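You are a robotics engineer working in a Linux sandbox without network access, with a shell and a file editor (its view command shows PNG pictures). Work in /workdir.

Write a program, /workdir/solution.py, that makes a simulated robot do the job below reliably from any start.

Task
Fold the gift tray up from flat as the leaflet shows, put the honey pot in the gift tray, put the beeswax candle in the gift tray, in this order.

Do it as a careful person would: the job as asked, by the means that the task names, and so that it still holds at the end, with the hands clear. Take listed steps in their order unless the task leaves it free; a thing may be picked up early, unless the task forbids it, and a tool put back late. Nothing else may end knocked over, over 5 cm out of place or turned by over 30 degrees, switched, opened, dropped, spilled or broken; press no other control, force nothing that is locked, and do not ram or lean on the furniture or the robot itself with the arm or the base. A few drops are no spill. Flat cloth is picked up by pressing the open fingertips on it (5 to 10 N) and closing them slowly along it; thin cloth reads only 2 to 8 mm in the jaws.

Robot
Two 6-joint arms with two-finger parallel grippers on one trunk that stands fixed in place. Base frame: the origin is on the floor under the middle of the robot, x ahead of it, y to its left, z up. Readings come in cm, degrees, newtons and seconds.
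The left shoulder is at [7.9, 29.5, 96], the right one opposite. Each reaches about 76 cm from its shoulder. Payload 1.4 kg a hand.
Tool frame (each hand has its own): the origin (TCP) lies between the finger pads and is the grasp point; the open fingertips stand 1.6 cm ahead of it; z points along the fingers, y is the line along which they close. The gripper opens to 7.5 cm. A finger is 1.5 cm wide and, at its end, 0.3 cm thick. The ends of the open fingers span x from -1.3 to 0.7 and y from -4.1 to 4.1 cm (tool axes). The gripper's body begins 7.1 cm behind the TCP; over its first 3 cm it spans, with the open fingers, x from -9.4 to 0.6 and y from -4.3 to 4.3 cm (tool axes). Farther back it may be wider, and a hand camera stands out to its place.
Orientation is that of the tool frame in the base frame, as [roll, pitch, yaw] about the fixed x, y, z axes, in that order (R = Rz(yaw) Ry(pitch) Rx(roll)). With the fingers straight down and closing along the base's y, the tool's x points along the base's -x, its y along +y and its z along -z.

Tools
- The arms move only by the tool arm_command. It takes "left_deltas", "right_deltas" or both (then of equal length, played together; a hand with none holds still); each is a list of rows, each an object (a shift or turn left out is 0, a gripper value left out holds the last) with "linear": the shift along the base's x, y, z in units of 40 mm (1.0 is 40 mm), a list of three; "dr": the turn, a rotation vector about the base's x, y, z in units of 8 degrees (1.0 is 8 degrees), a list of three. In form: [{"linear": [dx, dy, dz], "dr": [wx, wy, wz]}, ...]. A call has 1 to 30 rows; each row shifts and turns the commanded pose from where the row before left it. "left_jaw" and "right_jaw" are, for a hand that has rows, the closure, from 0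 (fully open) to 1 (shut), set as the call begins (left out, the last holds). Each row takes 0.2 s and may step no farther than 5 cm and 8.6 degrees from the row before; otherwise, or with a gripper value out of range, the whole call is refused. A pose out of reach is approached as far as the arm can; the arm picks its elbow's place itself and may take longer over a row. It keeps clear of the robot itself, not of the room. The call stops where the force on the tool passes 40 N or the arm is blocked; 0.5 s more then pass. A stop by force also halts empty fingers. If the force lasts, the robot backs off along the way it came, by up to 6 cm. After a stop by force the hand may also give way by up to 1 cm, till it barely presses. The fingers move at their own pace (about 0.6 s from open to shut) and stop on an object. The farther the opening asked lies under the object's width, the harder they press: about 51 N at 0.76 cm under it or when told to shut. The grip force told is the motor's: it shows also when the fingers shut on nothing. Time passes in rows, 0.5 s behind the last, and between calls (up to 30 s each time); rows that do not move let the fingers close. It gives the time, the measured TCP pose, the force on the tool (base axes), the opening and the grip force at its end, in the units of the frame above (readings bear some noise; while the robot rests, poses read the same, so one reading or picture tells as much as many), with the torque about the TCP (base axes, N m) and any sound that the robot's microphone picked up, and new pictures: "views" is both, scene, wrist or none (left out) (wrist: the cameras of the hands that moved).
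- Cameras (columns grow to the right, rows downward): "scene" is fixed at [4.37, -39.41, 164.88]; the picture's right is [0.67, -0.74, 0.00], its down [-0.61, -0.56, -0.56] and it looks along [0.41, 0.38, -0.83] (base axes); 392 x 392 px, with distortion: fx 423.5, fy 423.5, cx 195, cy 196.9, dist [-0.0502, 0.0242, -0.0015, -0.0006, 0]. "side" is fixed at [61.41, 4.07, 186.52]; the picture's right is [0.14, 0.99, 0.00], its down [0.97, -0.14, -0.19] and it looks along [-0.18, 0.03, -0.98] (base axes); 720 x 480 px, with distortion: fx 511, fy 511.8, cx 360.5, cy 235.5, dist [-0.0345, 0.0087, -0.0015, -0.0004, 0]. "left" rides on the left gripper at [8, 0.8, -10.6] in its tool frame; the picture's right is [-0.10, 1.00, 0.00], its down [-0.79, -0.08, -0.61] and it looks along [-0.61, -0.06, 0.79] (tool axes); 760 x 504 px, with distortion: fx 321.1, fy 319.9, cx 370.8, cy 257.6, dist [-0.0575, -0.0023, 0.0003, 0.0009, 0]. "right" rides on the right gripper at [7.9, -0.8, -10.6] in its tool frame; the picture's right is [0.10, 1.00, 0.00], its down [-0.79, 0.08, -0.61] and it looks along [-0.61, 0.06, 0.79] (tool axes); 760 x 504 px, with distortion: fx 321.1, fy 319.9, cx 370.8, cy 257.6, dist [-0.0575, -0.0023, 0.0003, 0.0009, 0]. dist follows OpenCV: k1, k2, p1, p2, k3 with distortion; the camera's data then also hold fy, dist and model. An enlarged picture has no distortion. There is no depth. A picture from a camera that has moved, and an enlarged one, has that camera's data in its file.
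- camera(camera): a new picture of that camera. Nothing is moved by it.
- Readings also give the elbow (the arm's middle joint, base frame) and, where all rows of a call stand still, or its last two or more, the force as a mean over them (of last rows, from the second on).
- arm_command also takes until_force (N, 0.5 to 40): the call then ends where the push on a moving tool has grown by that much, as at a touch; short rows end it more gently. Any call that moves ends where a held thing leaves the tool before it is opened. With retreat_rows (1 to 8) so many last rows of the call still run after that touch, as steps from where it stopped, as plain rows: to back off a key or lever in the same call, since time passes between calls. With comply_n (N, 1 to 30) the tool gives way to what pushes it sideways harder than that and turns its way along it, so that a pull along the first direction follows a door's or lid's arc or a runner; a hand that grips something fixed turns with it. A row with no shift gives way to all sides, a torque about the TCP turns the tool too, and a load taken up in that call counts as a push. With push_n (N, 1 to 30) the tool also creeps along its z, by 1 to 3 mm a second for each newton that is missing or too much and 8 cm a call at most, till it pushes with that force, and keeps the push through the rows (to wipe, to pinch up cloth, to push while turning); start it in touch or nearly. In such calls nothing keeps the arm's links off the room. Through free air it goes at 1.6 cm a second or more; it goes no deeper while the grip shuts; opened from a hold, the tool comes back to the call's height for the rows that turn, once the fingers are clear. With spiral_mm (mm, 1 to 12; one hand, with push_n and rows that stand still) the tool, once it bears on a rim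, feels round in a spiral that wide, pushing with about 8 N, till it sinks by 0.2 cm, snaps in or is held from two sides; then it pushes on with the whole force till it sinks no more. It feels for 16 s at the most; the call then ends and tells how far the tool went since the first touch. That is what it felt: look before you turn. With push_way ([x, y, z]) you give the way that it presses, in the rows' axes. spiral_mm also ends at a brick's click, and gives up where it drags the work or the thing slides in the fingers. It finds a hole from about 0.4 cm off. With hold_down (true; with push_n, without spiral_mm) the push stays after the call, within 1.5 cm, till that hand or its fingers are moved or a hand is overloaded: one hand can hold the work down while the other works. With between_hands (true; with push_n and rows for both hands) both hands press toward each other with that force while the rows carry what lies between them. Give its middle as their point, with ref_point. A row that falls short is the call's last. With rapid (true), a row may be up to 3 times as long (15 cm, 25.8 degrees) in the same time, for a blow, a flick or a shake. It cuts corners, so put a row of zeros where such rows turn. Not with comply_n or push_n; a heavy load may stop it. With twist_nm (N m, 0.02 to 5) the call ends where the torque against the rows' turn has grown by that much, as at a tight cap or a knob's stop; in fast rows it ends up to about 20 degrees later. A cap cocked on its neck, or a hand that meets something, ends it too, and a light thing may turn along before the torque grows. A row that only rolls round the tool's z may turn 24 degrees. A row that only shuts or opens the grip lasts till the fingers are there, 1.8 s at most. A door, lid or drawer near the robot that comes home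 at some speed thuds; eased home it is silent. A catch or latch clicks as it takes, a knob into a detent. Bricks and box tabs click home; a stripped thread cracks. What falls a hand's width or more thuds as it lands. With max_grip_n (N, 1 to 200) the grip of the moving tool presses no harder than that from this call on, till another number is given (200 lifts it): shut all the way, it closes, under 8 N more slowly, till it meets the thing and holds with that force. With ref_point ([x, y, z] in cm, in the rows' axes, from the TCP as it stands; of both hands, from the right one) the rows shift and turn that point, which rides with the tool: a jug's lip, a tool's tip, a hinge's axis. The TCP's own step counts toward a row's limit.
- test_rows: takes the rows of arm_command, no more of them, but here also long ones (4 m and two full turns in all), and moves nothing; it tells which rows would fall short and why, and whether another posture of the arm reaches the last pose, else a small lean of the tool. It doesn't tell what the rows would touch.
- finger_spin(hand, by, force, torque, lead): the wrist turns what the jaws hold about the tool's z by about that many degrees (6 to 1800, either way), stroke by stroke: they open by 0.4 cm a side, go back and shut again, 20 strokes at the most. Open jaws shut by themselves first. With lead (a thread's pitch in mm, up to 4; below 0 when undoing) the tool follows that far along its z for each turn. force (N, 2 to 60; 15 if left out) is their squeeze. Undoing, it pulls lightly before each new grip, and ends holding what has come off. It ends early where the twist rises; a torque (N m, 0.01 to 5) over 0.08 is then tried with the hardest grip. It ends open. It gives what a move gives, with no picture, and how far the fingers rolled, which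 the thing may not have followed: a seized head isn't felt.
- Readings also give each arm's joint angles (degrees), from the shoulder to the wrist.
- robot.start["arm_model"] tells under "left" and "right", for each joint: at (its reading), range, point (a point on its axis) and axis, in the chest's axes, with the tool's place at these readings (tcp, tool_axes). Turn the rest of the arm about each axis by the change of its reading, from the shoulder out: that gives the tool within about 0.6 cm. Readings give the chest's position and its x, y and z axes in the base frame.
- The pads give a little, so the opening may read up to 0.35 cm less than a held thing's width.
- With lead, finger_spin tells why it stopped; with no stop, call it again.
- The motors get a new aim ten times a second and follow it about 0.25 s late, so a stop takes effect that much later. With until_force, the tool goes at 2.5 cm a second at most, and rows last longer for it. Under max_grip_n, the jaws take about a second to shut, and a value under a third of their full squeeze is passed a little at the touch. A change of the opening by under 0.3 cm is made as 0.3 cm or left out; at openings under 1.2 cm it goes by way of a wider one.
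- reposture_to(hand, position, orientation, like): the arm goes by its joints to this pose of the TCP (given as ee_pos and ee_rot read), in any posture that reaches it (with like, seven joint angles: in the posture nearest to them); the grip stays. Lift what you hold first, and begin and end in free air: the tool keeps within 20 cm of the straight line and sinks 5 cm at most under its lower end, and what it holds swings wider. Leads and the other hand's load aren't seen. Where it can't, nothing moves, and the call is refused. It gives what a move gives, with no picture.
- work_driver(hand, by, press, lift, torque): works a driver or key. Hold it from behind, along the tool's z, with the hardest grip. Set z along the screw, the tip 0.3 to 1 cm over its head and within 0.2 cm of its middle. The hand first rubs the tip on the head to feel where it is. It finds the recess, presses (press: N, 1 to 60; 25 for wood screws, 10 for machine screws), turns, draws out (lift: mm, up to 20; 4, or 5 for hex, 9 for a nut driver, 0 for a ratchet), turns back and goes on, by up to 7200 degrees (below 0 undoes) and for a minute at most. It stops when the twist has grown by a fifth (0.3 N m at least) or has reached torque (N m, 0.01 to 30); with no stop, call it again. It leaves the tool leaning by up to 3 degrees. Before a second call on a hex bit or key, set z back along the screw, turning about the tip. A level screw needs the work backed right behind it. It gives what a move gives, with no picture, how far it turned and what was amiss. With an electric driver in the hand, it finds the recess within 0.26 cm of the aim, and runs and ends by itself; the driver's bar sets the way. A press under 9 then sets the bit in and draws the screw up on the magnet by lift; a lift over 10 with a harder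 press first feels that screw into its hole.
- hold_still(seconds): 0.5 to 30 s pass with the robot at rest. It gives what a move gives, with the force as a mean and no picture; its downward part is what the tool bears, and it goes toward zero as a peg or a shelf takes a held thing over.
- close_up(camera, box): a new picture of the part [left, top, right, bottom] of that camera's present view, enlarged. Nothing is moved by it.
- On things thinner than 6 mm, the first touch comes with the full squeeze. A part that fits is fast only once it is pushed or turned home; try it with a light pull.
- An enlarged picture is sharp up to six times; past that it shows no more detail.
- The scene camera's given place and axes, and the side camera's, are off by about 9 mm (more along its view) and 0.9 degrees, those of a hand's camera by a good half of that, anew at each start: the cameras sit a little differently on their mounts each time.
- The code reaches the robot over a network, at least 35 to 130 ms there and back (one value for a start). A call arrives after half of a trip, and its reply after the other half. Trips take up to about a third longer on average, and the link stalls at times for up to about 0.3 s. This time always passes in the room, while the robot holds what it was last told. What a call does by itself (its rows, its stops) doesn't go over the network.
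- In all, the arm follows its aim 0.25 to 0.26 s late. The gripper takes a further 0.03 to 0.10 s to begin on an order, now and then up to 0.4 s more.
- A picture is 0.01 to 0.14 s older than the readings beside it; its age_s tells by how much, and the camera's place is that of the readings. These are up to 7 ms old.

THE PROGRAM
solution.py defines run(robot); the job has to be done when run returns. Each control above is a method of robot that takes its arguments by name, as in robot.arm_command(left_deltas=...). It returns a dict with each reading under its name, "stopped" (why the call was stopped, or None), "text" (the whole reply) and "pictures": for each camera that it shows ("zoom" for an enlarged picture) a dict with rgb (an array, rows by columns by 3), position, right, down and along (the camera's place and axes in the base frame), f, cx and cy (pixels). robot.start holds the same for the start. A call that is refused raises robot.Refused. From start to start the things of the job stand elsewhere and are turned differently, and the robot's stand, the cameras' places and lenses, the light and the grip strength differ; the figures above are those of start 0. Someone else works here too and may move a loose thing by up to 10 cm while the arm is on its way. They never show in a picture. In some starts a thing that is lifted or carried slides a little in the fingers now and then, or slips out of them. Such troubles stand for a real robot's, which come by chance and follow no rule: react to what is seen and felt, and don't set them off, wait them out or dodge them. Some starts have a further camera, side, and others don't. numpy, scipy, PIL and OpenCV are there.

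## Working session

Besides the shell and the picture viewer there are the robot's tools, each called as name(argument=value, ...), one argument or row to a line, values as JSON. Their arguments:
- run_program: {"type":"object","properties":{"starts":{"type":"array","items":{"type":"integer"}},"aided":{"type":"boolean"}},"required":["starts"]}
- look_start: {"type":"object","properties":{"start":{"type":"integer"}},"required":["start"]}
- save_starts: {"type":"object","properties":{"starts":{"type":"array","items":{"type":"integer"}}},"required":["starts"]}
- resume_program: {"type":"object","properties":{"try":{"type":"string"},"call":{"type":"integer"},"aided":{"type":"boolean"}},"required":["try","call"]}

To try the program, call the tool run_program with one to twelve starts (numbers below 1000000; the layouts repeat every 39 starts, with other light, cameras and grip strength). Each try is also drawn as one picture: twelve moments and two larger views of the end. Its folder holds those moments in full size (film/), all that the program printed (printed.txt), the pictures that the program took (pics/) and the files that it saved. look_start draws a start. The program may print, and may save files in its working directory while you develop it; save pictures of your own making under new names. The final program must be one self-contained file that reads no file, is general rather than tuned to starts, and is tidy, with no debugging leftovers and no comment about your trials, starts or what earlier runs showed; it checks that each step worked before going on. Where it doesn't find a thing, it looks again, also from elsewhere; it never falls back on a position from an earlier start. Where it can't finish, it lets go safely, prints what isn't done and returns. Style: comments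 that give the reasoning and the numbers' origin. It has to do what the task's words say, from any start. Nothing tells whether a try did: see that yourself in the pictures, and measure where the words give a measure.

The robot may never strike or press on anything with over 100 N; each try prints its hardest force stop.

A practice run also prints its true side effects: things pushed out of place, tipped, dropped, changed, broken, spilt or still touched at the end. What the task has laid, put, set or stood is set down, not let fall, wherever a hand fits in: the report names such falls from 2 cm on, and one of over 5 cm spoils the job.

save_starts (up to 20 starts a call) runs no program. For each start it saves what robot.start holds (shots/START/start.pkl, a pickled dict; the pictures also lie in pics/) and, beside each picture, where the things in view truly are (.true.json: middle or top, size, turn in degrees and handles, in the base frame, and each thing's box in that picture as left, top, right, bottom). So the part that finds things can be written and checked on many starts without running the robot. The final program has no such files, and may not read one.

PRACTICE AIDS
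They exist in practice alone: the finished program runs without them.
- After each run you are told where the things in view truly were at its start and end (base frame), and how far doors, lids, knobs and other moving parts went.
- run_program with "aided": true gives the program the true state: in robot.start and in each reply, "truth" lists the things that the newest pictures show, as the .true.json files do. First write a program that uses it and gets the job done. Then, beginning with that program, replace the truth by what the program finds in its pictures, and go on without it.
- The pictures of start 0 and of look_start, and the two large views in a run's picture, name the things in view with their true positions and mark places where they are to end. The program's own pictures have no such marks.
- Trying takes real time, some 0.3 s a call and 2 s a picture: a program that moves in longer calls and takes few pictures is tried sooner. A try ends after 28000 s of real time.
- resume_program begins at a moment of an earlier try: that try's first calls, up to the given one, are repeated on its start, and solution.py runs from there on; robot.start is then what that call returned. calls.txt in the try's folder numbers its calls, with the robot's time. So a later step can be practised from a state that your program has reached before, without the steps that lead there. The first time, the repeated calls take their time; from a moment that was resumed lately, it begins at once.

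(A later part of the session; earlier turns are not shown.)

```bash
cd /workdir && cat src/e_move.py
```

```text
# ---------------------------------------------------------------- moving

OPEN = 7.5
# Balls round the hand (x, y, z from the TCP, radius): body, finger rail, wrist, camera and its stalk.
HAND = np.array([[-4.4, 0, -11.6, 4.8], [-4.4, 3.2, -9.2, 2.6], [-4.4, -3.2, -9.2, 2.6], [-4.4, 0, -17.5, 4.3],
                 [-7.6, 0, -8.9, 2.0], [8.4, 0, -11.8, 2.0], [3.5, 0, -13.0, 1.5]])
FINGER = np.array([[-0.2, 0.3, 0.5, 1.0], [-1.5, 0.5, -2.4, 1.7], [-3.0, 0.7, -5.4, 2.3]])
# The robot's guard keeps the hand off its own beam, which acts like a box up to this x and z.
BEAM = np.array([16.0, 86.0])
# Hands pass over the table at this height, above the pot and the upright end flaps (11.5 cm).
CRUISE = TABLE + 14


def balls(poses, gap):
    """Centres (pose, ball, 3) and radii of the balls round the hand; the fingers' come last."""
    fingers = FINGER + [0, gap / 2, 0, 0]
    local = np.r_[HAND, fingers, fingers * [1, -1, 1, 1]]
    points, axes = np.array([p.point for p in poses]), np.array([p.axes for p in poses])
    return points[:, None] + (local[:, :3] - TIP) @ axes.transpose(0, 2, 1), local[:, 3]


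def finger_room(pose, gap, points):
    """The least distance of points from the fingers: wedges that widen by 30 degrees along -x and 13 along y."""
    x, y, z = ((points - pose.point) @ pose.axes).T
    out = abs(y) - gap / 2
    return np.max([x - 0.7, (-0.75 - x) * cos(30) + z * sin(30), out - 0.3 + z * sin(13), -out, z, -z - 9], 0).min()


def apart(poses, gap, others, other_gap):
    """The least distance between two hands that go through these poses together."""
    (a, radii), (b, other_radii) = balls(poses, gap), balls(others, other_gap)
    return (length(a[:, :, None] - b[:, None]) - radii[:, None] - other_radii).min()


class Mover:
    """The robot's calls, with the arms' friction, calibration and surroundings taken into account."""

    def __init__(self, robot):
        self.robot = robot
        self.arms = [Arm("left", 1, robot.start), Arm("right", -1, robot.start)]
        self.tracker = Tracker(self.arms)
        self.tray = self.tracker.tray
        self.edge = None
        self.things, self.placed = {}, []
        self.heard = ""
        # After a step has gone wrong, its postures' scores are shaken by up to this factor, so that another is tried.
        self.variety, self.dice = 1.0, np.random.default_rng(0)

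    def arm(self, side):
        return self.arms[0 if side > 0 else 1]

    def other(self, arm):
        return self.arm(-arm.side)

    def call(self, control, **arguments):
        try:
            reply = getattr(self.robot, control)(**arguments)
        except self.robot.Refused as refusal:
            raise Failed(f"a move was refused ({refusal})")
        for arm in self.arms:
            arm.read(reply)
        self.heard += str(reply.get("heard", ""))
        return reply

    def wait(self, seconds):
        self.call("hold_still", seconds=seconds)

    def synchronise(self, arm):
        """Makes the robot's command for this hand a known one; the hand must be in free air."""
        tcp, axes = forward(arm.side, arm.measured)
        joints = arm.measured.copy()
        self.call("reposture_to", hand=arm.name, position=tcp.tolist(),
                  orientation=Rotation.from_matrix(axes).as_euler("xyz", degrees=True).tolist())
        arm.adopt(joints)

    def move(self, paths, pace=1.0, gaps=None, rest=0, **options):
        """Takes hands through equally long lists of poses in step, at pace cm a row, and sets their openings."""
        gaps = gaps or {}
        starts = {arm: arm.aim for arm in paths}
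        steps = []
        for ends in zip(*paths.values()):
            legs = list(zip(starts.values(), ends))
            count = int(np.ceil(max(max(length(b.point - a.point) / pace, (length(b.force) - length(a.force)) / 0.9,
                                        length(turn_vector(b.axes @ a.axes.T)) / min(7.5, 7 * pace), 0.1)
                                    for a, b in legs)))
            steps += [[a.towards(b, (k + 1) / count) for a, b in legs] for k in range(count)]
            starts = dict(zip(paths, ends))
        for k, arm in enumerate(paths):
            if steps and self.spare(arm, [step[k] for step in steps]) < 0:
                raise Failed(f"the {arm.name} hand cannot reach")
        rows = {arm: [] for arm in [*paths, *gaps]}
        for step in steps:
            commands = {arm: arm.command(pose) for arm, pose in zip(paths, step)}
            # A row may be 5 cm and 8.6 degrees long at most.
            count = int(max(max(length(end[0] - arm.sent[0]) / 4.8, length(turn_vector(end[1] @ arm.sent[1].T)) / 8.4)
                            for arm, end in commands.items())) + 1
            for arm in rows:
                rows[arm] += [row(arm.sent, commands[arm], 1 / count) if arm in paths else {}] * count
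                arm.sent = commands.get(arm, arm.sent)
        total = max(len(next(iter(rows.values()))) + rest, 1)
        size = int(np.ceil(total / np.ceil(total / 30)))
        for first in range(0, total, size):
            arguments = {f"{arm.name}_deltas": (rows[arm] + [{}] * total)[first:min(first + size, total)] for arm in rows}
            arguments.update({f"{arm.name}_jaw": 1 - gap / OPEN for arm, gap in gaps.items()})
            reply = self.call("arm_command", **arguments, **options)
            trouble = reply["stopped"] or next((key for key in reply if "out of reach" in key), None)
            if trouble:
                # A stop makes the measured poses the command, for both arms.
                for arm in self.arms if reply["stopped"] else paths:
                    arm.adopt(arm.measured)
                raise (Slipped if "left the tool" in trouble else Failed)(f"a move ended early ({trouble})")

    def go(self, arm, *poses, gap=None, **options):
        self.move({arm: list(poses)}, gaps=None if gap is None else {arm: gap}, **options)

    def grip(self, arm, gap, force=200):
        """Opens or shuts the fingers, and gives them the time for it; a force of 200 means no limit."""
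        self.move({}, gaps={arm: gap}, rest=4, max_grip_n=force)

    def press(self, touches, force):
        """Sets fingertips down and presses; at 11 cm/s the first touch alone would pass the 40 N stop."""
        self.move({arm: [touch.moved(0.8 * UP)] for arm, touch in touches.items()}, pace=1.5, rest=1)
        if any(length(arm.pose.point - arm.aim.point) > 1.5 for arm in touches):
            raise Failed("a finger came down on something")
        self.move({arm: [touch.pressing(-force * UP)] for arm, touch in touches.items()}, pace=0.2, rest=1)

    def nudge(self, arm, pose, **options):
        """A move with card loose between the fingers, which the robot may take for a held thing that gets lost."""
        other, aim = self.other(arm), self.other(arm).aim
        try:
            self.go(arm, pose, **options)
        except Slipped:
            self.go(other, aim)
            self.go(arm, pose, **options)

    def insist(self, arm, poses, limit=7.0, **options):
        """Goes from pose to pose against the card, pressing with whatever it takes to keep up, up to a limit."""
        for pose in poses:
            # In its softest direction an arm gives 1 cm to 1.3 N.
            force = arm.force + 1.3 * (arm.aim.point - arm.pose.point)
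            self.nudge(arm, pose.pressing(force * limit / max(length(force), limit)), rest=1, **options)

    def above(self, arm, pose, height):
        """The pose raised to a height, and eased toward a comfortable one as far as the joints need it."""
        raised = pose.moved(max(height - pose.point[2], 0) * UP)
        outward = (pose.point - SHOULDER * [1, arm.side, 1])[:2]
        away = angle_of(*outward)
        camera = away + 180 + np.clip(wrap(angle_of(*pose.axes[:2, 0]) - away - 180), -100, 100)
        easy = Pose(raised.point - max(length(outward) - 50, 0) * unit(away), pointing(camera, 20, away))
        eased = [raised.towards(easy, part) for part in np.linspace(0, 1, 9)]
        return max(eased, key=lambda candidate: min(self.spare(arm, [candidate]), 4))

    def route(self, arm, goal, height=CRUISE):
        """Poses that lead up to a height, across by the joints, and down to a goal."""
        ends = [self.above(arm, pose, height) for pose in (arm.aim, goal)]
        first, last = (arm.solve(pose.point, pose.axes)[0] for pose in ends)
        across = []
        for part in np.linspace(0, 1, int(abs(last - first).max() / 20) + 2)[1:-1]:
            pose = arm.true_pose(first + part * (last - first))
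            pose.point[2] = ends[0].point[2] * (1 - part) + ends[1].point[2] * part
            across.append(self.above(arm, pose, height))
        return [ends[0]] + across + [ends[1], goal]

    def routes(self, goals, height=CRUISE):
        routes = {arm: self.route(arm, goal, height) for arm, goal in goals.items()}
        count = max(map(len, routes.values()))
        return {arm: r[:-2] + r[-2:-1] * (count - len(r) + 1) + r[-1:] for arm, r in routes.items()}

    def travel(self, goals, height=CRUISE, gaps=None):
        """Brings free hands to their goals at the same time."""
        self.move(self.routes(goals, height), pace=3.5, gaps=gaps, rest=1)

    def parking(self, arm):
        return Pose([34, 30 * arm.side, CRUISE + 4], pointing(180))

    def park(self, *arms):
        self.travel({arm: self.parking(arm) for arm in arms})

    def spare(self, arm, poses):
        return arm.solve(np.array([p.point for p in poses]), np.array([p.axes for p in poses]))[1].min()

    def room(self, arm, poses, gap=0.0, tray=None, ignore=None):
        """The least clearance (cm) of a hand in these poses; 4 degrees to a joint's limit count as 1 cm."""
        centres, radii = balls(poses, gap)
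        body, body_radii = centres[:, :len(HAND)], radii[:len(HAND)]
        rooms = [self.spare(arm, poses) / 4, (body[..., 2] - body_radii).min() - TABLE + 1,
                 (length(np.maximum(body[..., ::2] - BEAM, 0)) - body_radii).min() + 1]
        for name, foot in self.things.items():
            if name != ignore:
                beyond = np.stack([length((centres - foot)[..., :2]) - 2.6, (centres - foot)[..., 2] - 6.5], -1)
                rooms.append((length(np.maximum(beyond, 0)) - radii).min())
        if self.edge is not None:
            # The leaflet's stand is at the back of the table; the hands keep to the front 40 cm.
            rooms.append(self.edge + 42 - (centres[..., 0] + radii).max())
        if tray:
            rim = tray.rim(ignore)
            rooms.append((length(body[:, :, None] - rim[::3]) - body_radii[:, None]).min() + 1)
            rooms.append(0.5 + 2 * min(finger_room(pose, gap, rim) for pose in poses))
        self.rooms = rooms
        return min(rooms)

    def berth(self, *trays):
        """How far the tray in these states stays from the pot and the candle."""
        rim = np.concatenate([tray.rim() for tray in trays])
        return min(length((rim - foot)[:, :2]).min() - 2.6 for foot in self.things.values())

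    def ease(self, arm, poses, *arguments, **options):
        """A posture's score: its room, up to 3 cm, less a little for a twisted wrist."""
        twist = abs(arm.solve(poses[0].point, poses[0].axes)[0][5])
        return min(self.room(arm, poses, *arguments, **options), 3) * (1 - twist / 800)

    def allowed(self, paths):
        """Asks the robot whether its own guards would let hands through these poses in step."""
        rows = {}
        for arm, poses in paths.items():
            ends = [arm.sent, *map(copy.copy(arm).command, poses)]
            rows[f"{arm.name}_deltas"] = [row(a, b) for a, b in zip(ends, ends[1:])]
        return "short" not in self.robot.test_rows(**rows)["text"]

    def choose(self, options, what, height=CRUISE):
        """The best of (score, {arm: poses}, ...) that the robot allows, with the way there at a height, if any."""
        for score, paths, *more in sorted(options, key=lambda option: -option[0] * self.dice.uniform(1, self.variety))[:25]:
            routes = self.routes({arm: poses[0] for arm, poses in paths.items()}, height) if height else {}
            whole = {arm: routes.get(arm, [None])[:-1] + poses for arm, poses in paths.items()}
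            if score > 0 and min(self.spare(*path) for path in whole.items()) > 0.5 and self.allowed(whole):
                return paths, *more
        raise Failed(f"no posture was found to {what}")

    def picture(self, arm):
        view = View(self.robot.camera(camera=arm.name)["pictures"][arm.name])
        joints = arm.joints_in(view)
        arm.place_camera(view, arm.true_pose(joints), arm.error)
        return view, joints

    def notice(self, views, reach=13):
        """Looks for the things on the table round where they last stood. Returns the names of those seen."""
        seen = []
        for name, foot in self.things.items():
            # From lower than 37 degrees a picture says little about the distance.
            steep = [view for view in views if (view.position - foot)[2] > 0.6 * length(view.position - foot)]
            if steep and name not in self.placed:
                found = find_thing(name, steep, self.tray, foot - reach, np.minimum(foot + reach, [self.edge + 42, 99, 99]))
                if found is not None:
                    self.things[name] = found
                    seen.append(name)
        return seen

    def look(self, *arms, span=1.5, loaded=False, guesses=({},)):
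        """Fits the tray in new pictures of these hands, searching wider if it is not where it was expected.

        Each guess gives angles that creases may now have; the first one is what was intended.
        """
        tracker, pictures = self.tracker, [(arm, *self.picture(arm)) for arm in arms]
        for reach, yaw_reach in (span, 4 * span), (12, 30):
            before, results = (tracker.state, tracker.spread), []
            for guess in guesses:
                tracker.store(*before)
                for hinge, angle in guess.items():
                    self.tray[hinge] = angle
                    tracker.reset(36 + HINGES.index(hinge), 8)
                scores = [tracker.fit(*picture, reach, yaw_reach, loaded) for picture in pictures]
                if any(scores):
                    scores = [score or tracker.fit(*picture, 0.5, 2, loaded) for score, picture in zip(scores, pictures)]
                    results.append((sum(scores) + 3 * (guess is guesses[0]), tracker.state, tracker.spread))
            if results:
                tracker.store(*max(results, key=lambda result: result[0])[1:])
                return [view for _, view, _ in pictures]
            tracker.store(*before)
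            tracker.doubt(6, 20, 6.0 * (abs(self.tray.state[3:5]).max() > 2), {h: 8.0 for h in HINGES if self.tray[h] > 5})
        raise Failed("the tray was not seen")
```

```bash
cd /workdir && cat src/f_job.py
```

```text
# ---------------------------------------------------------------- folding

# A crease keeps this part of a bend that is held for some seconds, less about 3 degrees.
KEPT, SETTING_TIME = 0.615, 4.0
# The ears fit under the rolled ends only if the long walls stand by themselves at 84 degrees or more.
WALL_ANGLE, EAR_ANGLE = 88.0, 88.0
# From 134 degrees on the roots of a wall's ears bear on the floor; this force takes it on to about 147.
CREASING_FORCE = 15.0
FIRST_BEND, DROOP, ROCK = 115.0, 10.0, 65.0
SCOOP_GAP, EAR_GAP, STRADDLE, PIN_FORCE = 5.5, 5.0, 3.0, 11.0
# The inner fingertip's way in rolling an end: u, z, the hand's tilt, the opening.
ROLL = [(20.0, 11.0, 22, 0.0), (19.5, 4.8, 22, 0.0), (17.0, 5.3, 22, 0.0), (15.0, 6.8, 22, 0.0), (13.0, 7.5, 22, 0.0),
        (10.5, 7.5, 22, 5.0), (9.0, 7.5, 22, 5.0), (6.6, 7.2, 22, 5.0), (4.7, 6.0, 22, 5.0),
        (4.7, 4.4, 12, 4.5), (5.2, 3.0, 4, 3.9), (5.6, 1.8, 0, 3.5), (6.1, 0.9, 0, 3.0), (6.8, 0.8, 0, 2.2)]


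def springs_back_to(bend):
    return KEPT * bend - 3


def overbend_for(angle):
    return (angle + 3) / KEPT


def leanings(tilts=(14, 28), ways=range(0, 360, 45), cameras=range(90, 271, 45)):
    """(tilt, tool axes) for a finger that only has to press."""
    return [(tilt, pointing(camera, tilt, way)) for camera in cameras
            for tilt, way in [(0, 0), *itertools.product(tilts, ways)]]


class Folder(Mover):
    """The leaflet's steps. Each one looks before it touches the tray, and looks again at what it has done."""

    def __init__(self, robot):
        super().__init__(robot)
        self.presses = dict.fromkeys(SIGNS, 0)
        self.clicked = set()
        self.outcomes = [{}]

    def survey(self):
        """Calibrates the arms on the flat blank, and finds it, the table's edge, the pot and the candle."""
        start = self.robot.start["pictures"]
        shots = [(arm, view, arm.joints_in(view)) for arm in self.arms for view in [View(start[arm.name])]]
        for arm in self.arms:
            self.synchronise(arm)
        # From the outside across the table, then back at its front edge, then forward at the things.
        stations = [((38, 27, 97), 110, 5, 0), ((30, 18, 93), 165, 15, 180), ((30, 27, 99), 180, 8, 0),
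                    ((34, 36, 95), 200, 4, 180), ((33, 16, 96), 215, 4, 180)]
        for number, ((x, y, z), camera, tilt, way) in enumerate(stations):
            self.travel({arm: Pose([x, y * arm.side, z], pointing(camera * arm.side, tilt, way)) for arm in self.arms},
                        gaps=dict.fromkeys(self.arms, OPEN))
            shots += [(arm, *self.picture(arm)) for arm in self.arms]
            if number == 2:
                for arm in self.arms:
                    self.tracker.seat_camera(arm, [view for owner, view, _ in shots if owner is arm])
            if number >= 2 and self.make_out(shots):
                return
        raise Failed("the blank, the table's edge, the pot or the candle was not found")

    def make_out(self, shots):
        """Tries to find everything in the survey's pictures, taking the newest ones first."""
        self.tray.state[[0, 1, 5]] = 42, 0, 0
        self.tray.state[:] = search([view for _, view, _ in shots[-2:]], self.tray, 26, 2.0, 90, 5.0).state
        self.tracker.doubt(10, 30)
        sights = []
        for arm, view, joints in shots[::-1]:
            if self.tracker.fit(arm, view, joints, 6, 10):
                sights.append((arm, view, joints))
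        for arm, view, joints in sights:
            arm.place_camera(view, arm.true_pose(joints), arm.error)
        if not all(sum(owner is arm for owner, _, _ in sights) >= 2 for arm in self.arms):
            return False
        views = [view for _, view, _ in sights]
        self.edge = find_table_edge(views, 0)
        if self.edge is None:
            return False
        for name in SHAPES:
            self.things[name] = find_thing(name, views, self.tray, (self.edge + 4, -55), (self.edge + 40, 62))
        self.things = {name: foot for name, foot in self.things.items() if foot is not None}
        return len(self.things) == len(SHAPES)

    def watching(self, arm, distance=25):
        """A pose beside the tray from which this hand's camera sees it in the clear half of its picture."""
        axes = pointing(180 + 15 * arm.side, 35, -90 * arm.side)
        point = self.tray.middle - axes @ [-1, 0, distance]
        return self.above(arm, Pose([max(point[0], 30), *point[1:]], axes), CRUISE)

    def begin_alone(self, options, what, gap):
        """Brings a hand to the first pose of the best (score, arm, poses, ...), while the other watches from afar."""
        idle = {arm: self.watching(arm, 36) for arm in self.arms}
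        paths, *chosen = self.choose([(score, {arm: poses, self.other(arm): [idle[self.other(arm)]] * len(poses)},
                                       arm, poses, *more) for score, arm, poses, *more in options], what)
        self.travel({arm: poses[0] for arm, poses in paths.items()}, gaps={chosen[0]: gap})
        return chosen

    def withdraw(self, arm, distance=4.5):
        """Draws a hand straight back out of the work, and sets it to watch."""
        self.go(arm, arm.aim.back(distance), pace=1.5)
        self.travel({arm: self.watching(arm)})

    def expect(self, hinges, *outcomes):
        """Notes the angles that a step may leave these creases at, the intended ones first."""
        angles = [*outcomes, [self.tray[hinge] for hinge in hinges]]
        self.outcomes = [dict(zip(hinges, np.atleast_1d(outcome))) for outcome in angles]

    def review(self):
        """Sets both hands to watch, and finds what has become of the tray and where the things now stand."""
        self.travel({arm: self.watching(arm) for arm in self.arms})
        self.tray.lay()
        self.tracker.doubt(0.8, 4, folds=dict.fromkeys(HINGES, 2.5))
        for e in self.clicked:
            # A locked end holds its ears and the long walls square, and hides the edges that would show it.
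            for hinge in [("wall", s) for s in SIGNS] + [("ear", e, s) for s in SIGNS]:
                self.tray[hinge] = 89
                self.tracker.reset(36 + HINGES.index(hinge), 0.5)
        views = self.look(*self.arms, guesses=self.outcomes)
        self.outcomes = [{}]
        self.notice(views)
        edge = find_table_edge(views, 0)
        if edge is not None and abs(edge - self.edge) < 1.5:
            self.edge = edge

    def has_moved(self, *arms):
        """Looks at the tray once more, and tells whether it is no longer where the hands were sent for it."""
        before = self.tray.copy()
        self.look(*arms)
        return length(self.tray.middle - before.middle) > 1.5 or abs(wrap(self.tray.yaw - before.yaw)) > 6

    # ---- sliding the flat blank

    def slide(self, stages):
        """Slides the flat blank through these states with a fingertip of each hand pressed on it."""
        tray = self.tray
        choices = {arm: [] for arm in self.arms}
        for arm, (u, v) in itertools.product(self.arms, itertools.product((-11.5, -6, 0, 6, 11.5), (-8.5, 0, 8.5))):
            points = np.array([stage.at(u, v, CARD) for stage in stages])
            if points[:, 0].min() > self.edge + 3 and (points[2] - stages[2].middle)[1] * arm.side > 4:
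                # Fingers that point the way they go put no load on the soft wrist.
                way = (points[-1] - points[0]) / (length(points[-1] - points[0]) + 2)
                postures = [(self.ease(arm, poses[::2]) + axes[:, 2] @ way - tilt / 150, poses)
                            for tilt, axes in leanings() for poses in [[touching(point, axes) for point in points]]]
                choices[arm] += sorted(postures, key=lambda posture: -posture[0])[:4]
        # Fingers far apart and on opposite sides of the middle steer best.
        options = [(min(a, b, apart(left[::2], 0, right[::2], 0) - 5) + length(left[0].point - right[0].point) / 30
                    - length(left[0].point + right[0].point - 2 * tray.middle) / 20,
                    {arm: [poses[0].moved(4 * UP)] + poses for arm, poses in zip(self.arms, (left, right))})
                   for (a, left), (b, right) in itertools.product(*choices.values())]
        paths, = self.choose(options, "slide the blank")
        self.travel({arm: poses[0] for arm, poses in paths.items()}, gaps=dict.fromkeys(self.arms, 0.0))
        if self.has_moved(*self.arms):
            return
        self.press({arm: poses[1] for arm, poses in paths.items()}, 4.5)
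        # The soft arms trail and the fingers creep, so what is still missing is seen and made up.
        goal, spots = stages[-1], {arm: tray.local(arm.pose.point) for arm in self.arms}
        for _ in range(5):
            spin, shift = wrap(goal.yaw - tray.yaw), goal.middle - tray.middle
            creep = max(length(tray.local(arm.pose.point) - spot) for arm, spot in spots.items())
            if abs(spin) < 4 and length(shift) < 0.9 or creep > 3:
                break
            drags = {arm: [arm.aim.turned(part * spin * UP, tray.middle).moved(part * shift * [1, 1, 0]).point
                           for part in np.linspace(0.25, 1, 4)] for arm in self.arms}
            drags = {arm: [Pose(point, arm.aim.axes, arm.force) for point in points] for arm, points in drags.items()}
            if (min(self.room(arm, poses) for arm, poses in drags.items()) < 0.3 or not self.allowed(drags)
                    or max(length(arm.aim.point - arm.pose.point) for arm in self.arms) > 3.5):
                break
            self.move(drags, pace=1.5, rest=2)
            tray.move(0.7 * spin * UP, tray.middle, 0.7 * shift).lay()
            self.tracker.doubt(2, 10)
            self.look(*self.arms, span=4, loaded=True)
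        self.move({arm: [arm.pose.moved(UP), arm.pose.moved([0, 2 * arm.side, 6])] for arm in self.arms}, pace=2.5, rest=1)

    def way_to_edge(self):
        """The next stages toward lying lengthwise to the robot, with one end flap out over the table's edge."""
        askew = wrap(self.tray.yaw, 180)
        plans = [self.tray.stages([self.edge + 9 if abs(askew) < 40 else max(self.edge + 13, 32), lane],
                                  np.clip(-askew, -50, 50)) for lane in np.arange(-14, 15, 2)]
        # Both hands work best in the middle, but the blank must pass the pot and the candle.
        return max(plans, key=lambda plan: 10 * min(self.berth(*plan[1:]), 3) - abs(plan[-1].middle[1]))

    def arrived(self, stages, shift, spin):
        return length(stages[-1].middle - self.tray.middle) < shift and abs(wrap(stages[-1].yaw - self.tray.yaw)) < spin

    # ---- the creases

    def swing(self, arm, hinge, hold, angle):
        """Turns a gripped panel about its crease; the table holds the floor against it."""
        angles = np.linspace(self.tray.lay()[hinge], angle, int(abs(angle - self.tray[hinge]) / 12) + 2)
        self.go(arm, *[self.tray.folded(hinge, a).place(hinge, hold) for a in angles], pace=0.9, rest=1)
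        self.tray[hinge] = angle

    def crease(self, arm, hinge, hold, bend):
        """Overbends a gripped panel, follows it back to where it stands by itself, and lets go."""
        self.swing(arm, hinge, hold, bend)
        self.wait(SETTING_TIME)
        self.swing(arm, hinge, hold, springs_back_to(bend))
        self.let_go(arm)

    def pinch(self, arm):
        self.grip(arm, 0)
        # The card reads 0.2 cm in the jaws.
        if arm.gap < 0.08:
            raise Failed("the fingers missed the card")

    def let_go(self, arm):
        self.grip(arm, STRADDLE)
        self.go(arm, arm.aim.back(4.5), pace=1.5)

    def wall_holds(self, s, places=(-3, 0, 3), leans=(-30, -15, 0, 15, 30)):
        return [on_panel(u, s * (WALL_HINGE + 2.3), lean - 90 * s, flip)
                for u in places for lean in leans for flip in SIGNS]

    def scoops(self, hand, s, places):
        """The two best ways (score, poses) for a hand to slip a finger under a flat wall and swing it up."""
        tray, ways = self.tray, []
        for hold in self.wall_holds(s, places):
            swing = [tray.folded(("wall", s), a).place(("wall", s), hold) for a in (35, 80, FIRST_BEND)]
            # The lower fingertip goes 2.4 cm in under the wall, clear of the table, where it would jam.
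            entry = touching(tray.at(hold.point[0], s * (WALL_EDGE - 2.4), 0.6), swing[0].axes, SCOOP_GAP)
            outside = entry.moved(4.5 * s * tray.axes[:, 1])
            poses = [outside.moved(3 * UP), outside, entry]
            ways.append((min(self.ease(hand, poses, SCOOP_GAP), self.ease(hand, swing)), poses))
        return sorted(ways, key=lambda way: -way[0])[:2]

    def scoop(self, hand, wall, entry, pivot, axis, tip):
        """Has the blank tipped about an axis by tip(degrees) till a wall's edge is up, and goes in under it."""
        tray, flat = self.tray, self.tray.copy()
        spot = wall, flat.local(entry.point)[0], wall[1] * WALL_EDGE
        rate = np.radians(np.cross(axis, flat.face(*spot)[0] - pivot)[2])
        for _ in range(6):
            edge = tray.face(*spot)[0]
            if 2.0 < edge[2] - TABLE < 4.4:
                self.go(hand, entry.moved((edge - flat.face(*spot)[0]) * [1, 1, 0]), pace=0.8)
                tray.state[:] = flat.state
                return
            more = np.clip((TABLE + 3.0 - edge[2]) / rate, -6, 12)
            tip(more)
            tray.move(more * axis, pivot)
            self.tracker.doubt(0.7, 2, 6, dict.fromkeys(HINGES, 3.0))
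            self.look(self.other(hand), hand)
        raise Failed("the blank did not tip up")

    def stand_up(self, hand, wall):
        """Shuts the fingers on the wall that lies on the lower one, and folds it."""
        self.expect([wall], springs_back_to(FIRST_BEND) - 5, 45, 22)
        self.pinch(hand)
        self.tray[wall] = 30
        self.tracker.doubt(1.0, 3, 3, {wall: 5})
        self.look(self.other(hand), loaded=True)
        self.crease(hand, wall, self.tray.hold_of(wall, hand.pose), FIRST_BEND)

    def first_wall(self):
        """Seesaws the blank on the table's edge to get under a long wall, and folds that."""
        tray = self.tray
        far, options = np.sign(tray.axes[0, 0]), []
        for hand in self.arms:
            presser, s, presses = self.other(hand), int(far * hand.side), []
            for lever, v, tilt, way in itertools.product((2.6, 1.9, 1.2), (2.5, 4.5), (15, 22, 30, 36), (0, 30)):
                point = tray.at(0, -s * v, CARD)
                point += tray.axes[:, 0] * (self.edge - lever - point[0]) / tray.axes[0, 0]
                touch = touching(point, pointing(180, tilt, 180 - hand.side * way))
                poses = [touch.moved(3 * UP), touch, touch.moved(-0.35 * lever * UP)]
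                # The nearer to the robot, the more the hand has to lean back over the rising blank.
                shy = max(17.5 - 0.11 * tilt * cos(way) - touch.point[0], 0)
                presses.append((min(self.ease(presser, poses), 1.5) + lever / 2 - max(tilt - 22, 0) / 20 - shy, poses, lever))
< truncated lines 267-279 >
...=0.5)
        self.withdraw(presser, 3)
        self.stand_up(hand, wall)

    def take(self, arm, panel, hold):
        """Goes down over a standing panel from just above it and grips it. Returns the grip as it came out."""
        pose = self.tray.place(panel, hold)
        self.go(arm, pose.back(4.5), pose)
        self.pinch(arm)
        return self.tray.hold_of(panel, arm.pose)

    def second_wall(self, s):
        """Tips the blank up by the standing wall to get under the other one, and folds that."""
        tray, standing, options = self.tray, ("wall", -s), []
        pivot, axis = tray.at(0, -s * WALL_HINGE), s * tray.axes[:, 0]
        for hand in self.arms:
            holder = self.other(hand)
            for (a, scoop), hold in itertools.product(self.scoops(hand, s, (-3, 0, 3)), self.wall_holds(-s)):
                pose = tray.place(standing, hold)
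                poses = [pose.back(4.5), pose, pose.turned(24 * axis, pivot)]
                b = min(self.ease(holder, poses, STRADDLE), apart(scoop, SCOOP_GAP, poses, STRADDLE) - 5)
                options.append((min(a, b) + (a + b) / 10, {hand: scoop, holder: poses}, hand, hold))
        paths, hand, hold = self.choose(options, "tip the blank up")
        holder, before = self.other(hand), tray.copy()
        self.travel({arm: poses[0] for arm, poses in paths.items()}, gaps={hand: SCOOP_GAP, holder: STRADDLE})
        if self.has_moved(*self.arms):
            return
        _, outside, entry = tray.follow(before, paths[hand])
        self.go(hand, outside)
        self.take(holder, standing, hold)
        upright = holder.aim

        def tip(more):
            self.go(holder, holder.aim.turned(more * axis, pivot), pace=0.6, rest=1)

        # The crease opens by some degrees before it bears the blank's weight.
        tip(DROOP)
        tray[standing] -= DROOP
        self.scoop(hand, ("wall", s), entry, pivot, axis, tip)
        self.go(holder, upright, pace=0.6)
        tray[standing] += DROOP
        self.let_go(holder)
        self.travel({holder: self.watching(holder)})
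        self.stand_up(hand, ("wall", s))

    def ways_across(self):
        """(score, stages) of the best ways to lie crosswise, turning either way, so that each hand has one end."""
        tray, ways = self.tray, []
        for spin in wrap(np.array([90, -90]) - tray.yaw):
            plans = [tray.stages([max(self.edge + 7, x), lane], spin) for x in (32, 35, 38) for lane in range(-8, 15, 2)]
            ways += [max(((min(self.berth(*plan[1:]), 3) - abs(plan[-1].middle[1]) / 20 - abs(plan[-1].middle[0] - 35) / 10,
                           plan) for plan in plans), key=lambda way: way[0])] if abs(spin) < 110 else []
        return ways

    def turn_across(self):
        """Drags the tray round by a wall; where the wrist can't do all of the turn, half of it is done."""
        tray, options = self.tray, []
        for (berth, stages), count, s, upright in itertools.product(self.ways_across(), (5, 3), SIGNS, (0, 1)):
            wall = "wall", s
            held = [stage.folded(wall, max(tray[wall], 85 * upright)) for stage in stages[:count]]
            for arm, hold in itertools.product(self.arms, self.wall_holds(s, (0,))):
                poses = [stage.place(wall, hold) for stage in [tray, *held[::2], stages[count - 1]]]
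                poses = [poses[0].back(4.5)] + poses + [poses[-1].back(4.5)]
                room = min(self.ease(arm, poses, STRADDLE), berth, 1.5)
                if room > 0.2:
                    options.append((min(room, 0.8) * count + (room + berth) / 4, arm, poses, wall, hold, held))
        arm, _, wall, hold, held = self.begin_alone(options, "turn the tray", STRADDLE)
        if self.has_moved(*self.arms):
            return
        hold = self.take(arm, wall, hold)
        self.go(arm, *[stage.place(wall, hold).moved(0.7 * UP) for stage in [tray, *held[1:]]])
        tray.state[:6] = held[-1].state[:6]
        self.go(arm, tray.place(wall, hold), pace=0.5)
        self.let_go(arm)

    def pin(self, works, spots, swept, what, gap):
        """Chooses among (score, arm, poses, ...) for one hand, and pins the floor at one of the spots with the other.

        The pinning hand keeps clear of the tray as it is and as it will be (swept). Returns the
        working hand, which is then at its first pose, its poses and the rest; None if the tray has moved.
        """
        tray, options, walls = self.tray, [], self.tray.rim("floor")
        for worker in self.arms:
            holder = self.other(worker)
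            best = sorted((work for work in works if work[1] is worker and work[0] > 0), key=lambda work: -work[0])[:6]
            for spot, (tilt, axes) in itertools.product(spots, leanings()) if best else ():
                touch = touching(tray.at(*spot, CARD), axes)
                pin = [touch.moved(7.5 * UP), touch]
                b = min(self.ease(holder, pin, 0, tray), self.ease(holder, pin[1:], 0, swept),
                        2 * finger_room(touch, 0, walls) - 0.5) - tilt / 100
                for a, _, poses, *more in best if b > 0 else ():
                    c = apart(poses, gap, pin[1:], 0) - 5
                    options.append((min(a, b, c) + (a + b + min(c, 5)) / 10,
                                    {worker: poses, holder: pin + pin[1:] * (len(poses) - 2)}, worker, *more))
        paths, worker, *more = self.choose(options, what)
        holder, before = self.other(worker), tray.copy()
        self.travel({arm: poses[0] for arm, poses in paths.items()}, gaps={worker: gap, holder: 0})
        if self.has_moved(*self.arms):
            return None
        touch, = tray.follow(before, paths[holder][1:2])
        self.press({holder: touch}, PIN_FORCE)
        self.tracker.doubt(0.3, 1.5)
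        self.look(worker)
        return worker, tray.follow(before, paths[worker]), *more

    def unpin(self, holder):
        self.go(holder, holder.pose, holder.pose.moved(7.5 * UP), pace=2)

    def set_wall(self, s):
        """Pushes a wall over the floor and presses its crease, so that it stands upright afterward."""
        tray, wall, works = self.tray, ("wall", s), []
        bend, inward = overbend_for(WALL_ANGLE), -s * tray.axes[:, 1]
        top = np.array([tray.face(wall, u, s * WALL_EDGE)[0] for u in np.arange(-6, 6, 0.3)])
        for arm, u, (tilt, axes) in itertools.product(self.arms, (-3, 3), leanings((20, 35))):
            if axes[:, 2] @ inward > -0.01 and tray.at(u, 0)[1] * arm.side > tray.middle[1] * arm.side:
                faces = [tray.folded(wall, a).face(wall, u, s * (WALL_HINGE + 4.1)) for a in np.linspace(tray[wall], bend, 9)]
                arc = [touching(point, axes, 0, normal) for point, normal in faces]
                poses = [arc[0].moved(5 * UP - 2.5 * inward), arc[0].moved(-2.5 * inward)] + arc
                # A flank that overhangs the wall's top edge would jam on it.
                flank = min(finger_room(arc[0], 0, top) + 0.5, 0.3)
                room = min(self.ease(arm, poses, 0, tray, wall), 2)
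                works.append((min(room + axes[:, 2] @ inward, 3 * room, 1.5 + 4 * flank), arm, poses))
        taken = self.pin(works, [(u, -2.5 * s) for u in (-5, 5)], tray.folded(wall, bend), "push a wall over", 0)
        if taken:
            arm, poses = taken
            self.expect([wall, ("ear", 1, s), ("ear", -1, s)], (WALL_ANGLE, -13, -13), (94, -35, -35), (78, 0, 0))
            self.go(arm, *poses[:3], pace=0.8, rest=1)
            self.insist(arm, poses[3:], 5.5)
            # A wall that has been pressed before and still leans needs more.
            force = CREASING_FORCE + 1.5 * self.presses[s]
            self.presses[s] += 1
            self.go(arm, poses[-1].pressing(force * (0.47 * inward - 0.88 * UP)))
            self.wait(SETTING_TIME)
            self.go(arm, poses[-1], *poses[-3::-2], poses[0])
            self.unpin(self.other(arm))

    def arm_at(self, e):
        """The arm on the side of this end of the crosswise tray."""
        return self.arm(e * self.tray.axes[1, 0])

    def fold_ear(self, e, s):
        """Grips an ear from above and swings it in across the end."""
        tray, arm, ear, works = self.tray, self.arm_at(e), ("ear", e, s), []
        # The whole swing is more than the wrist can roll, so one finger pushes the ear as far as 20 degrees.
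        angles = np.linspace(max(tray[ear], 20), overbend_for(EAR_ANGLE), 5)
        for lean, flip in itertools.product((-30, -15, 0, 15, 30), SIGNS):
            hold = on_panel(e * (EAR_HINGE + 3.7), s * (WALL_HINGE + 2.5), lean - 90 * s, flip)
            swing = [tray.folded(ear, a).place(ear, hold) for a in angles]
            astride = Pose(tray.place(ear, hold).point, swing[0].axes)
            poses = [astride.moved(4.5 * UP), astride] + swing
            works.append((min(self.ease(arm, poses[:2], EAR_GAP, tray), self.ease(arm, swing, 0.3, tray, ear)),
                          arm, poses, hold))
        places = (6, 11.5) if tray["outer", -e] < 10 else (6,)
        taken = self.pin(works, [(-e * u, v) for u in places for v in (-2, 2)], tray, "fold an ear", EAR_GAP)
        if taken:
            _, poses, hold = taken
            self.expect([ear], EAR_ANGLE, 65, 45, 22)
            self.go(arm, *poses[:3])
            self.pinch(arm)
            tray[ear] = angles[0]
            hold = tray.hold_of(ear, arm.pose)
            tray["wall", s] = WALL_ANGLE
            self.crease(arm, ear, hold, angles[-1])
            self.unpin(self.other(arm))

    def raise_end(self, e):
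        """Rocks the tray up over the crease of an end flap, which lies on the table; the flap then stands off it."""
        tray, flap, options = self.tray, ("outer", e), []
        pivot, axis = tray.at(e * OUTER_HINGE, 0), e * tray.axes[:, 1]
        for arm, s in itertools.product(self.arms, SIGNS):
            for hold in self.wall_holds(s, leans=(-35, -20, 20, 35)):
                pose = tray.place(("wall", s), hold)
                poses = [pose.back(4.5)] + [pose.turned(a * axis, pivot) for a in np.linspace(0, ROCK, 4)]
                room = min(self.ease(arm, poses[:2], STRADDLE, tray, ("wall", s)), self.ease(arm, poses))
                options.append((room * max(-poses[-1].axes[2, 2], 0.1), arm, poses, ("wall", s), hold))
        arm, _, wall, hold = self.begin_alone(options, "rock the tray", STRADDLE)
        if self.has_moved(*self.arms):
            return
        self.expect([flap], springs_back_to(ROCK) - 5, 20)
        self.take(arm, wall, hold)
        pivot, axis = tray.at(e * OUTER_HINGE, 0), e * tray.axes[:, 1]
        poses = [arm.aim.turned(a * axis, pivot) for a in np.linspace(0, ROCK, 7)]
        self.go(arm, *poses[1:], pace=0.9)
        self.wait(SETTING_TIME)
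        self.go(arm, *poses[-2::-1], pace=0.9)
        self.let_go(arm)

    def roll_end(self, e):
        """Sweeps an end flap up and over with one finger while the other backs it, and seats its tabs."""
        tray, arm, works = self.tray, self.arm_at(e), []
        inward = angle_of(*(-e * tray.axes[:2, 0]))
        for camera in (90, -90):
            poses = []
            for u, z, tilt, gap in ROLL:
                axes = pointing(inward + camera, tilt, inward)
                closing = axes[:, 1] * np.sign(axes[:, 1] @ unit(inward))
                poses.append(Pose(tray.at(e * u, 0, z) - gap / 2 * closing, axes))
            works.append((min(self.ease(arm, poses[:5]), self.ease(arm, poses[5:], 5.0)), arm, poses))
        taken = self.pin(works, [(-e * u, v) for u in (4, 6) for v in (-2.5, 0, 2.5)], tray, "roll an end", 0)
        if taken:
            self.heard = ""
            self.expect([("outer", e), ("top", e), ("inner", e)], (90, 90, 90), (52, 54, 58), (52, 54, 30), (52, 30, 5))
            for (*_, gap), pose in zip(ROLL[1:], taken[1][1:]):
                self.insist(arm, [pose], 4.0, gap=gap, pace=0.6)
            self.seat_tabs(arm, e)
            self.unpin(self.other(arm))
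            if "click" in self.heard:
                self.clicked.add(e)
                self.travel({self.other(arm): self.watching(self.other(arm))})
                self.level_top(arm, e)

    def seat_tabs(self, arm, e):
        """Pinches the rolled end shut and draws its inner wall down, which puts the tabs into their slots."""
        # The tabs scrape over the floor for their last 2 cm, and jam unless they are pushed from low down.
        for height in (0.9, 1.9, 1.4):
            pose = Pose(self.tray.at(e * EAR_HINGE, 0, height), arm.aim.axes)
            self.nudge(arm, pose, gap=0 if height < 1 else None)
            self.grip(arm, 0)
            # Lightly shut fingers slip on the outer wall and take the inner one down with them.
            self.grip(arm, 0, 6)
            self.nudge(arm, pose.moved(-0.5 * UP).pressing(-11 * UP), rest=2)
            self.nudge(arm, arm.pose)
            if "click" in self.heard:
                break
            self.grip(arm, 1.4)
        self.grip(arm, STRADDLE)
        self.go(arm, pose.moved(7 * UP), pace=1.5)

    def level_top(self, arm, e):
        """Presses the strip on top of a rolled end level, since its creases' friction leaves it 10 degrees short."""
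        # Turned by 40 degrees, the shut fingertips span the strip with half a cm to spare on either side.
        touches = [Pose(self.tray.at(e * (EAR_HINGE - 0.3), 0, END_HEIGHT), turn(spin * UP) @ arm.aim.axes)
                   for spin in (40, -40)]
        touch = max(touches, key=lambda pose: self.ease(arm, [pose]))
        self.go(arm, touch.moved(2.5 * UP), gap=0, pace=1.5)
        self.press({arm: touch}, 17)
        self.go(arm, arm.pose, touch.moved(3 * UP))

    def locked(self, e):
        return e in self.clicked and self.tray["outer", e] > 75

    def next_fold(self):
        """The leaflet's first step that is not done yet, as (method, arguments...); None when the tray stands."""
        tray = self.tray
        low, high = sorted(SIGNS, key=lambda s: tray["wall", s])
        open_ends = [e for e in SIGNS if not self.locked(e)]
        if tray["wall", high] < 40:
            stages = self.way_to_edge()
            placed = self.arrived(stages, 4, 7) and abs(stages[-1].middle - tray.middle)[0] < 1.5
            return (self.first_wall,) if placed else (self.slide, stages)
        if tray["wall", low] < 40:
            return self.second_wall, low
        if open_ends and not any(self.arrived(stages, 5, 15) for _, stages in self.ways_across()):
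            return (self.turn_across,)
        if len(open_ends) == 2 and tray["wall", low] < 82:
            return self.set_wall, low
        todo = ([(self.fold_ear, e, s) for e in open_ends for s in SIGNS if not 78 < tray["ear", e, s] < 102]
                + [(self.raise_end, e) for e in open_ends if tray["outer", e] < 27]
                + [(self.roll_end, e) for e in open_ends])
        return todo[0] if todo else None
```

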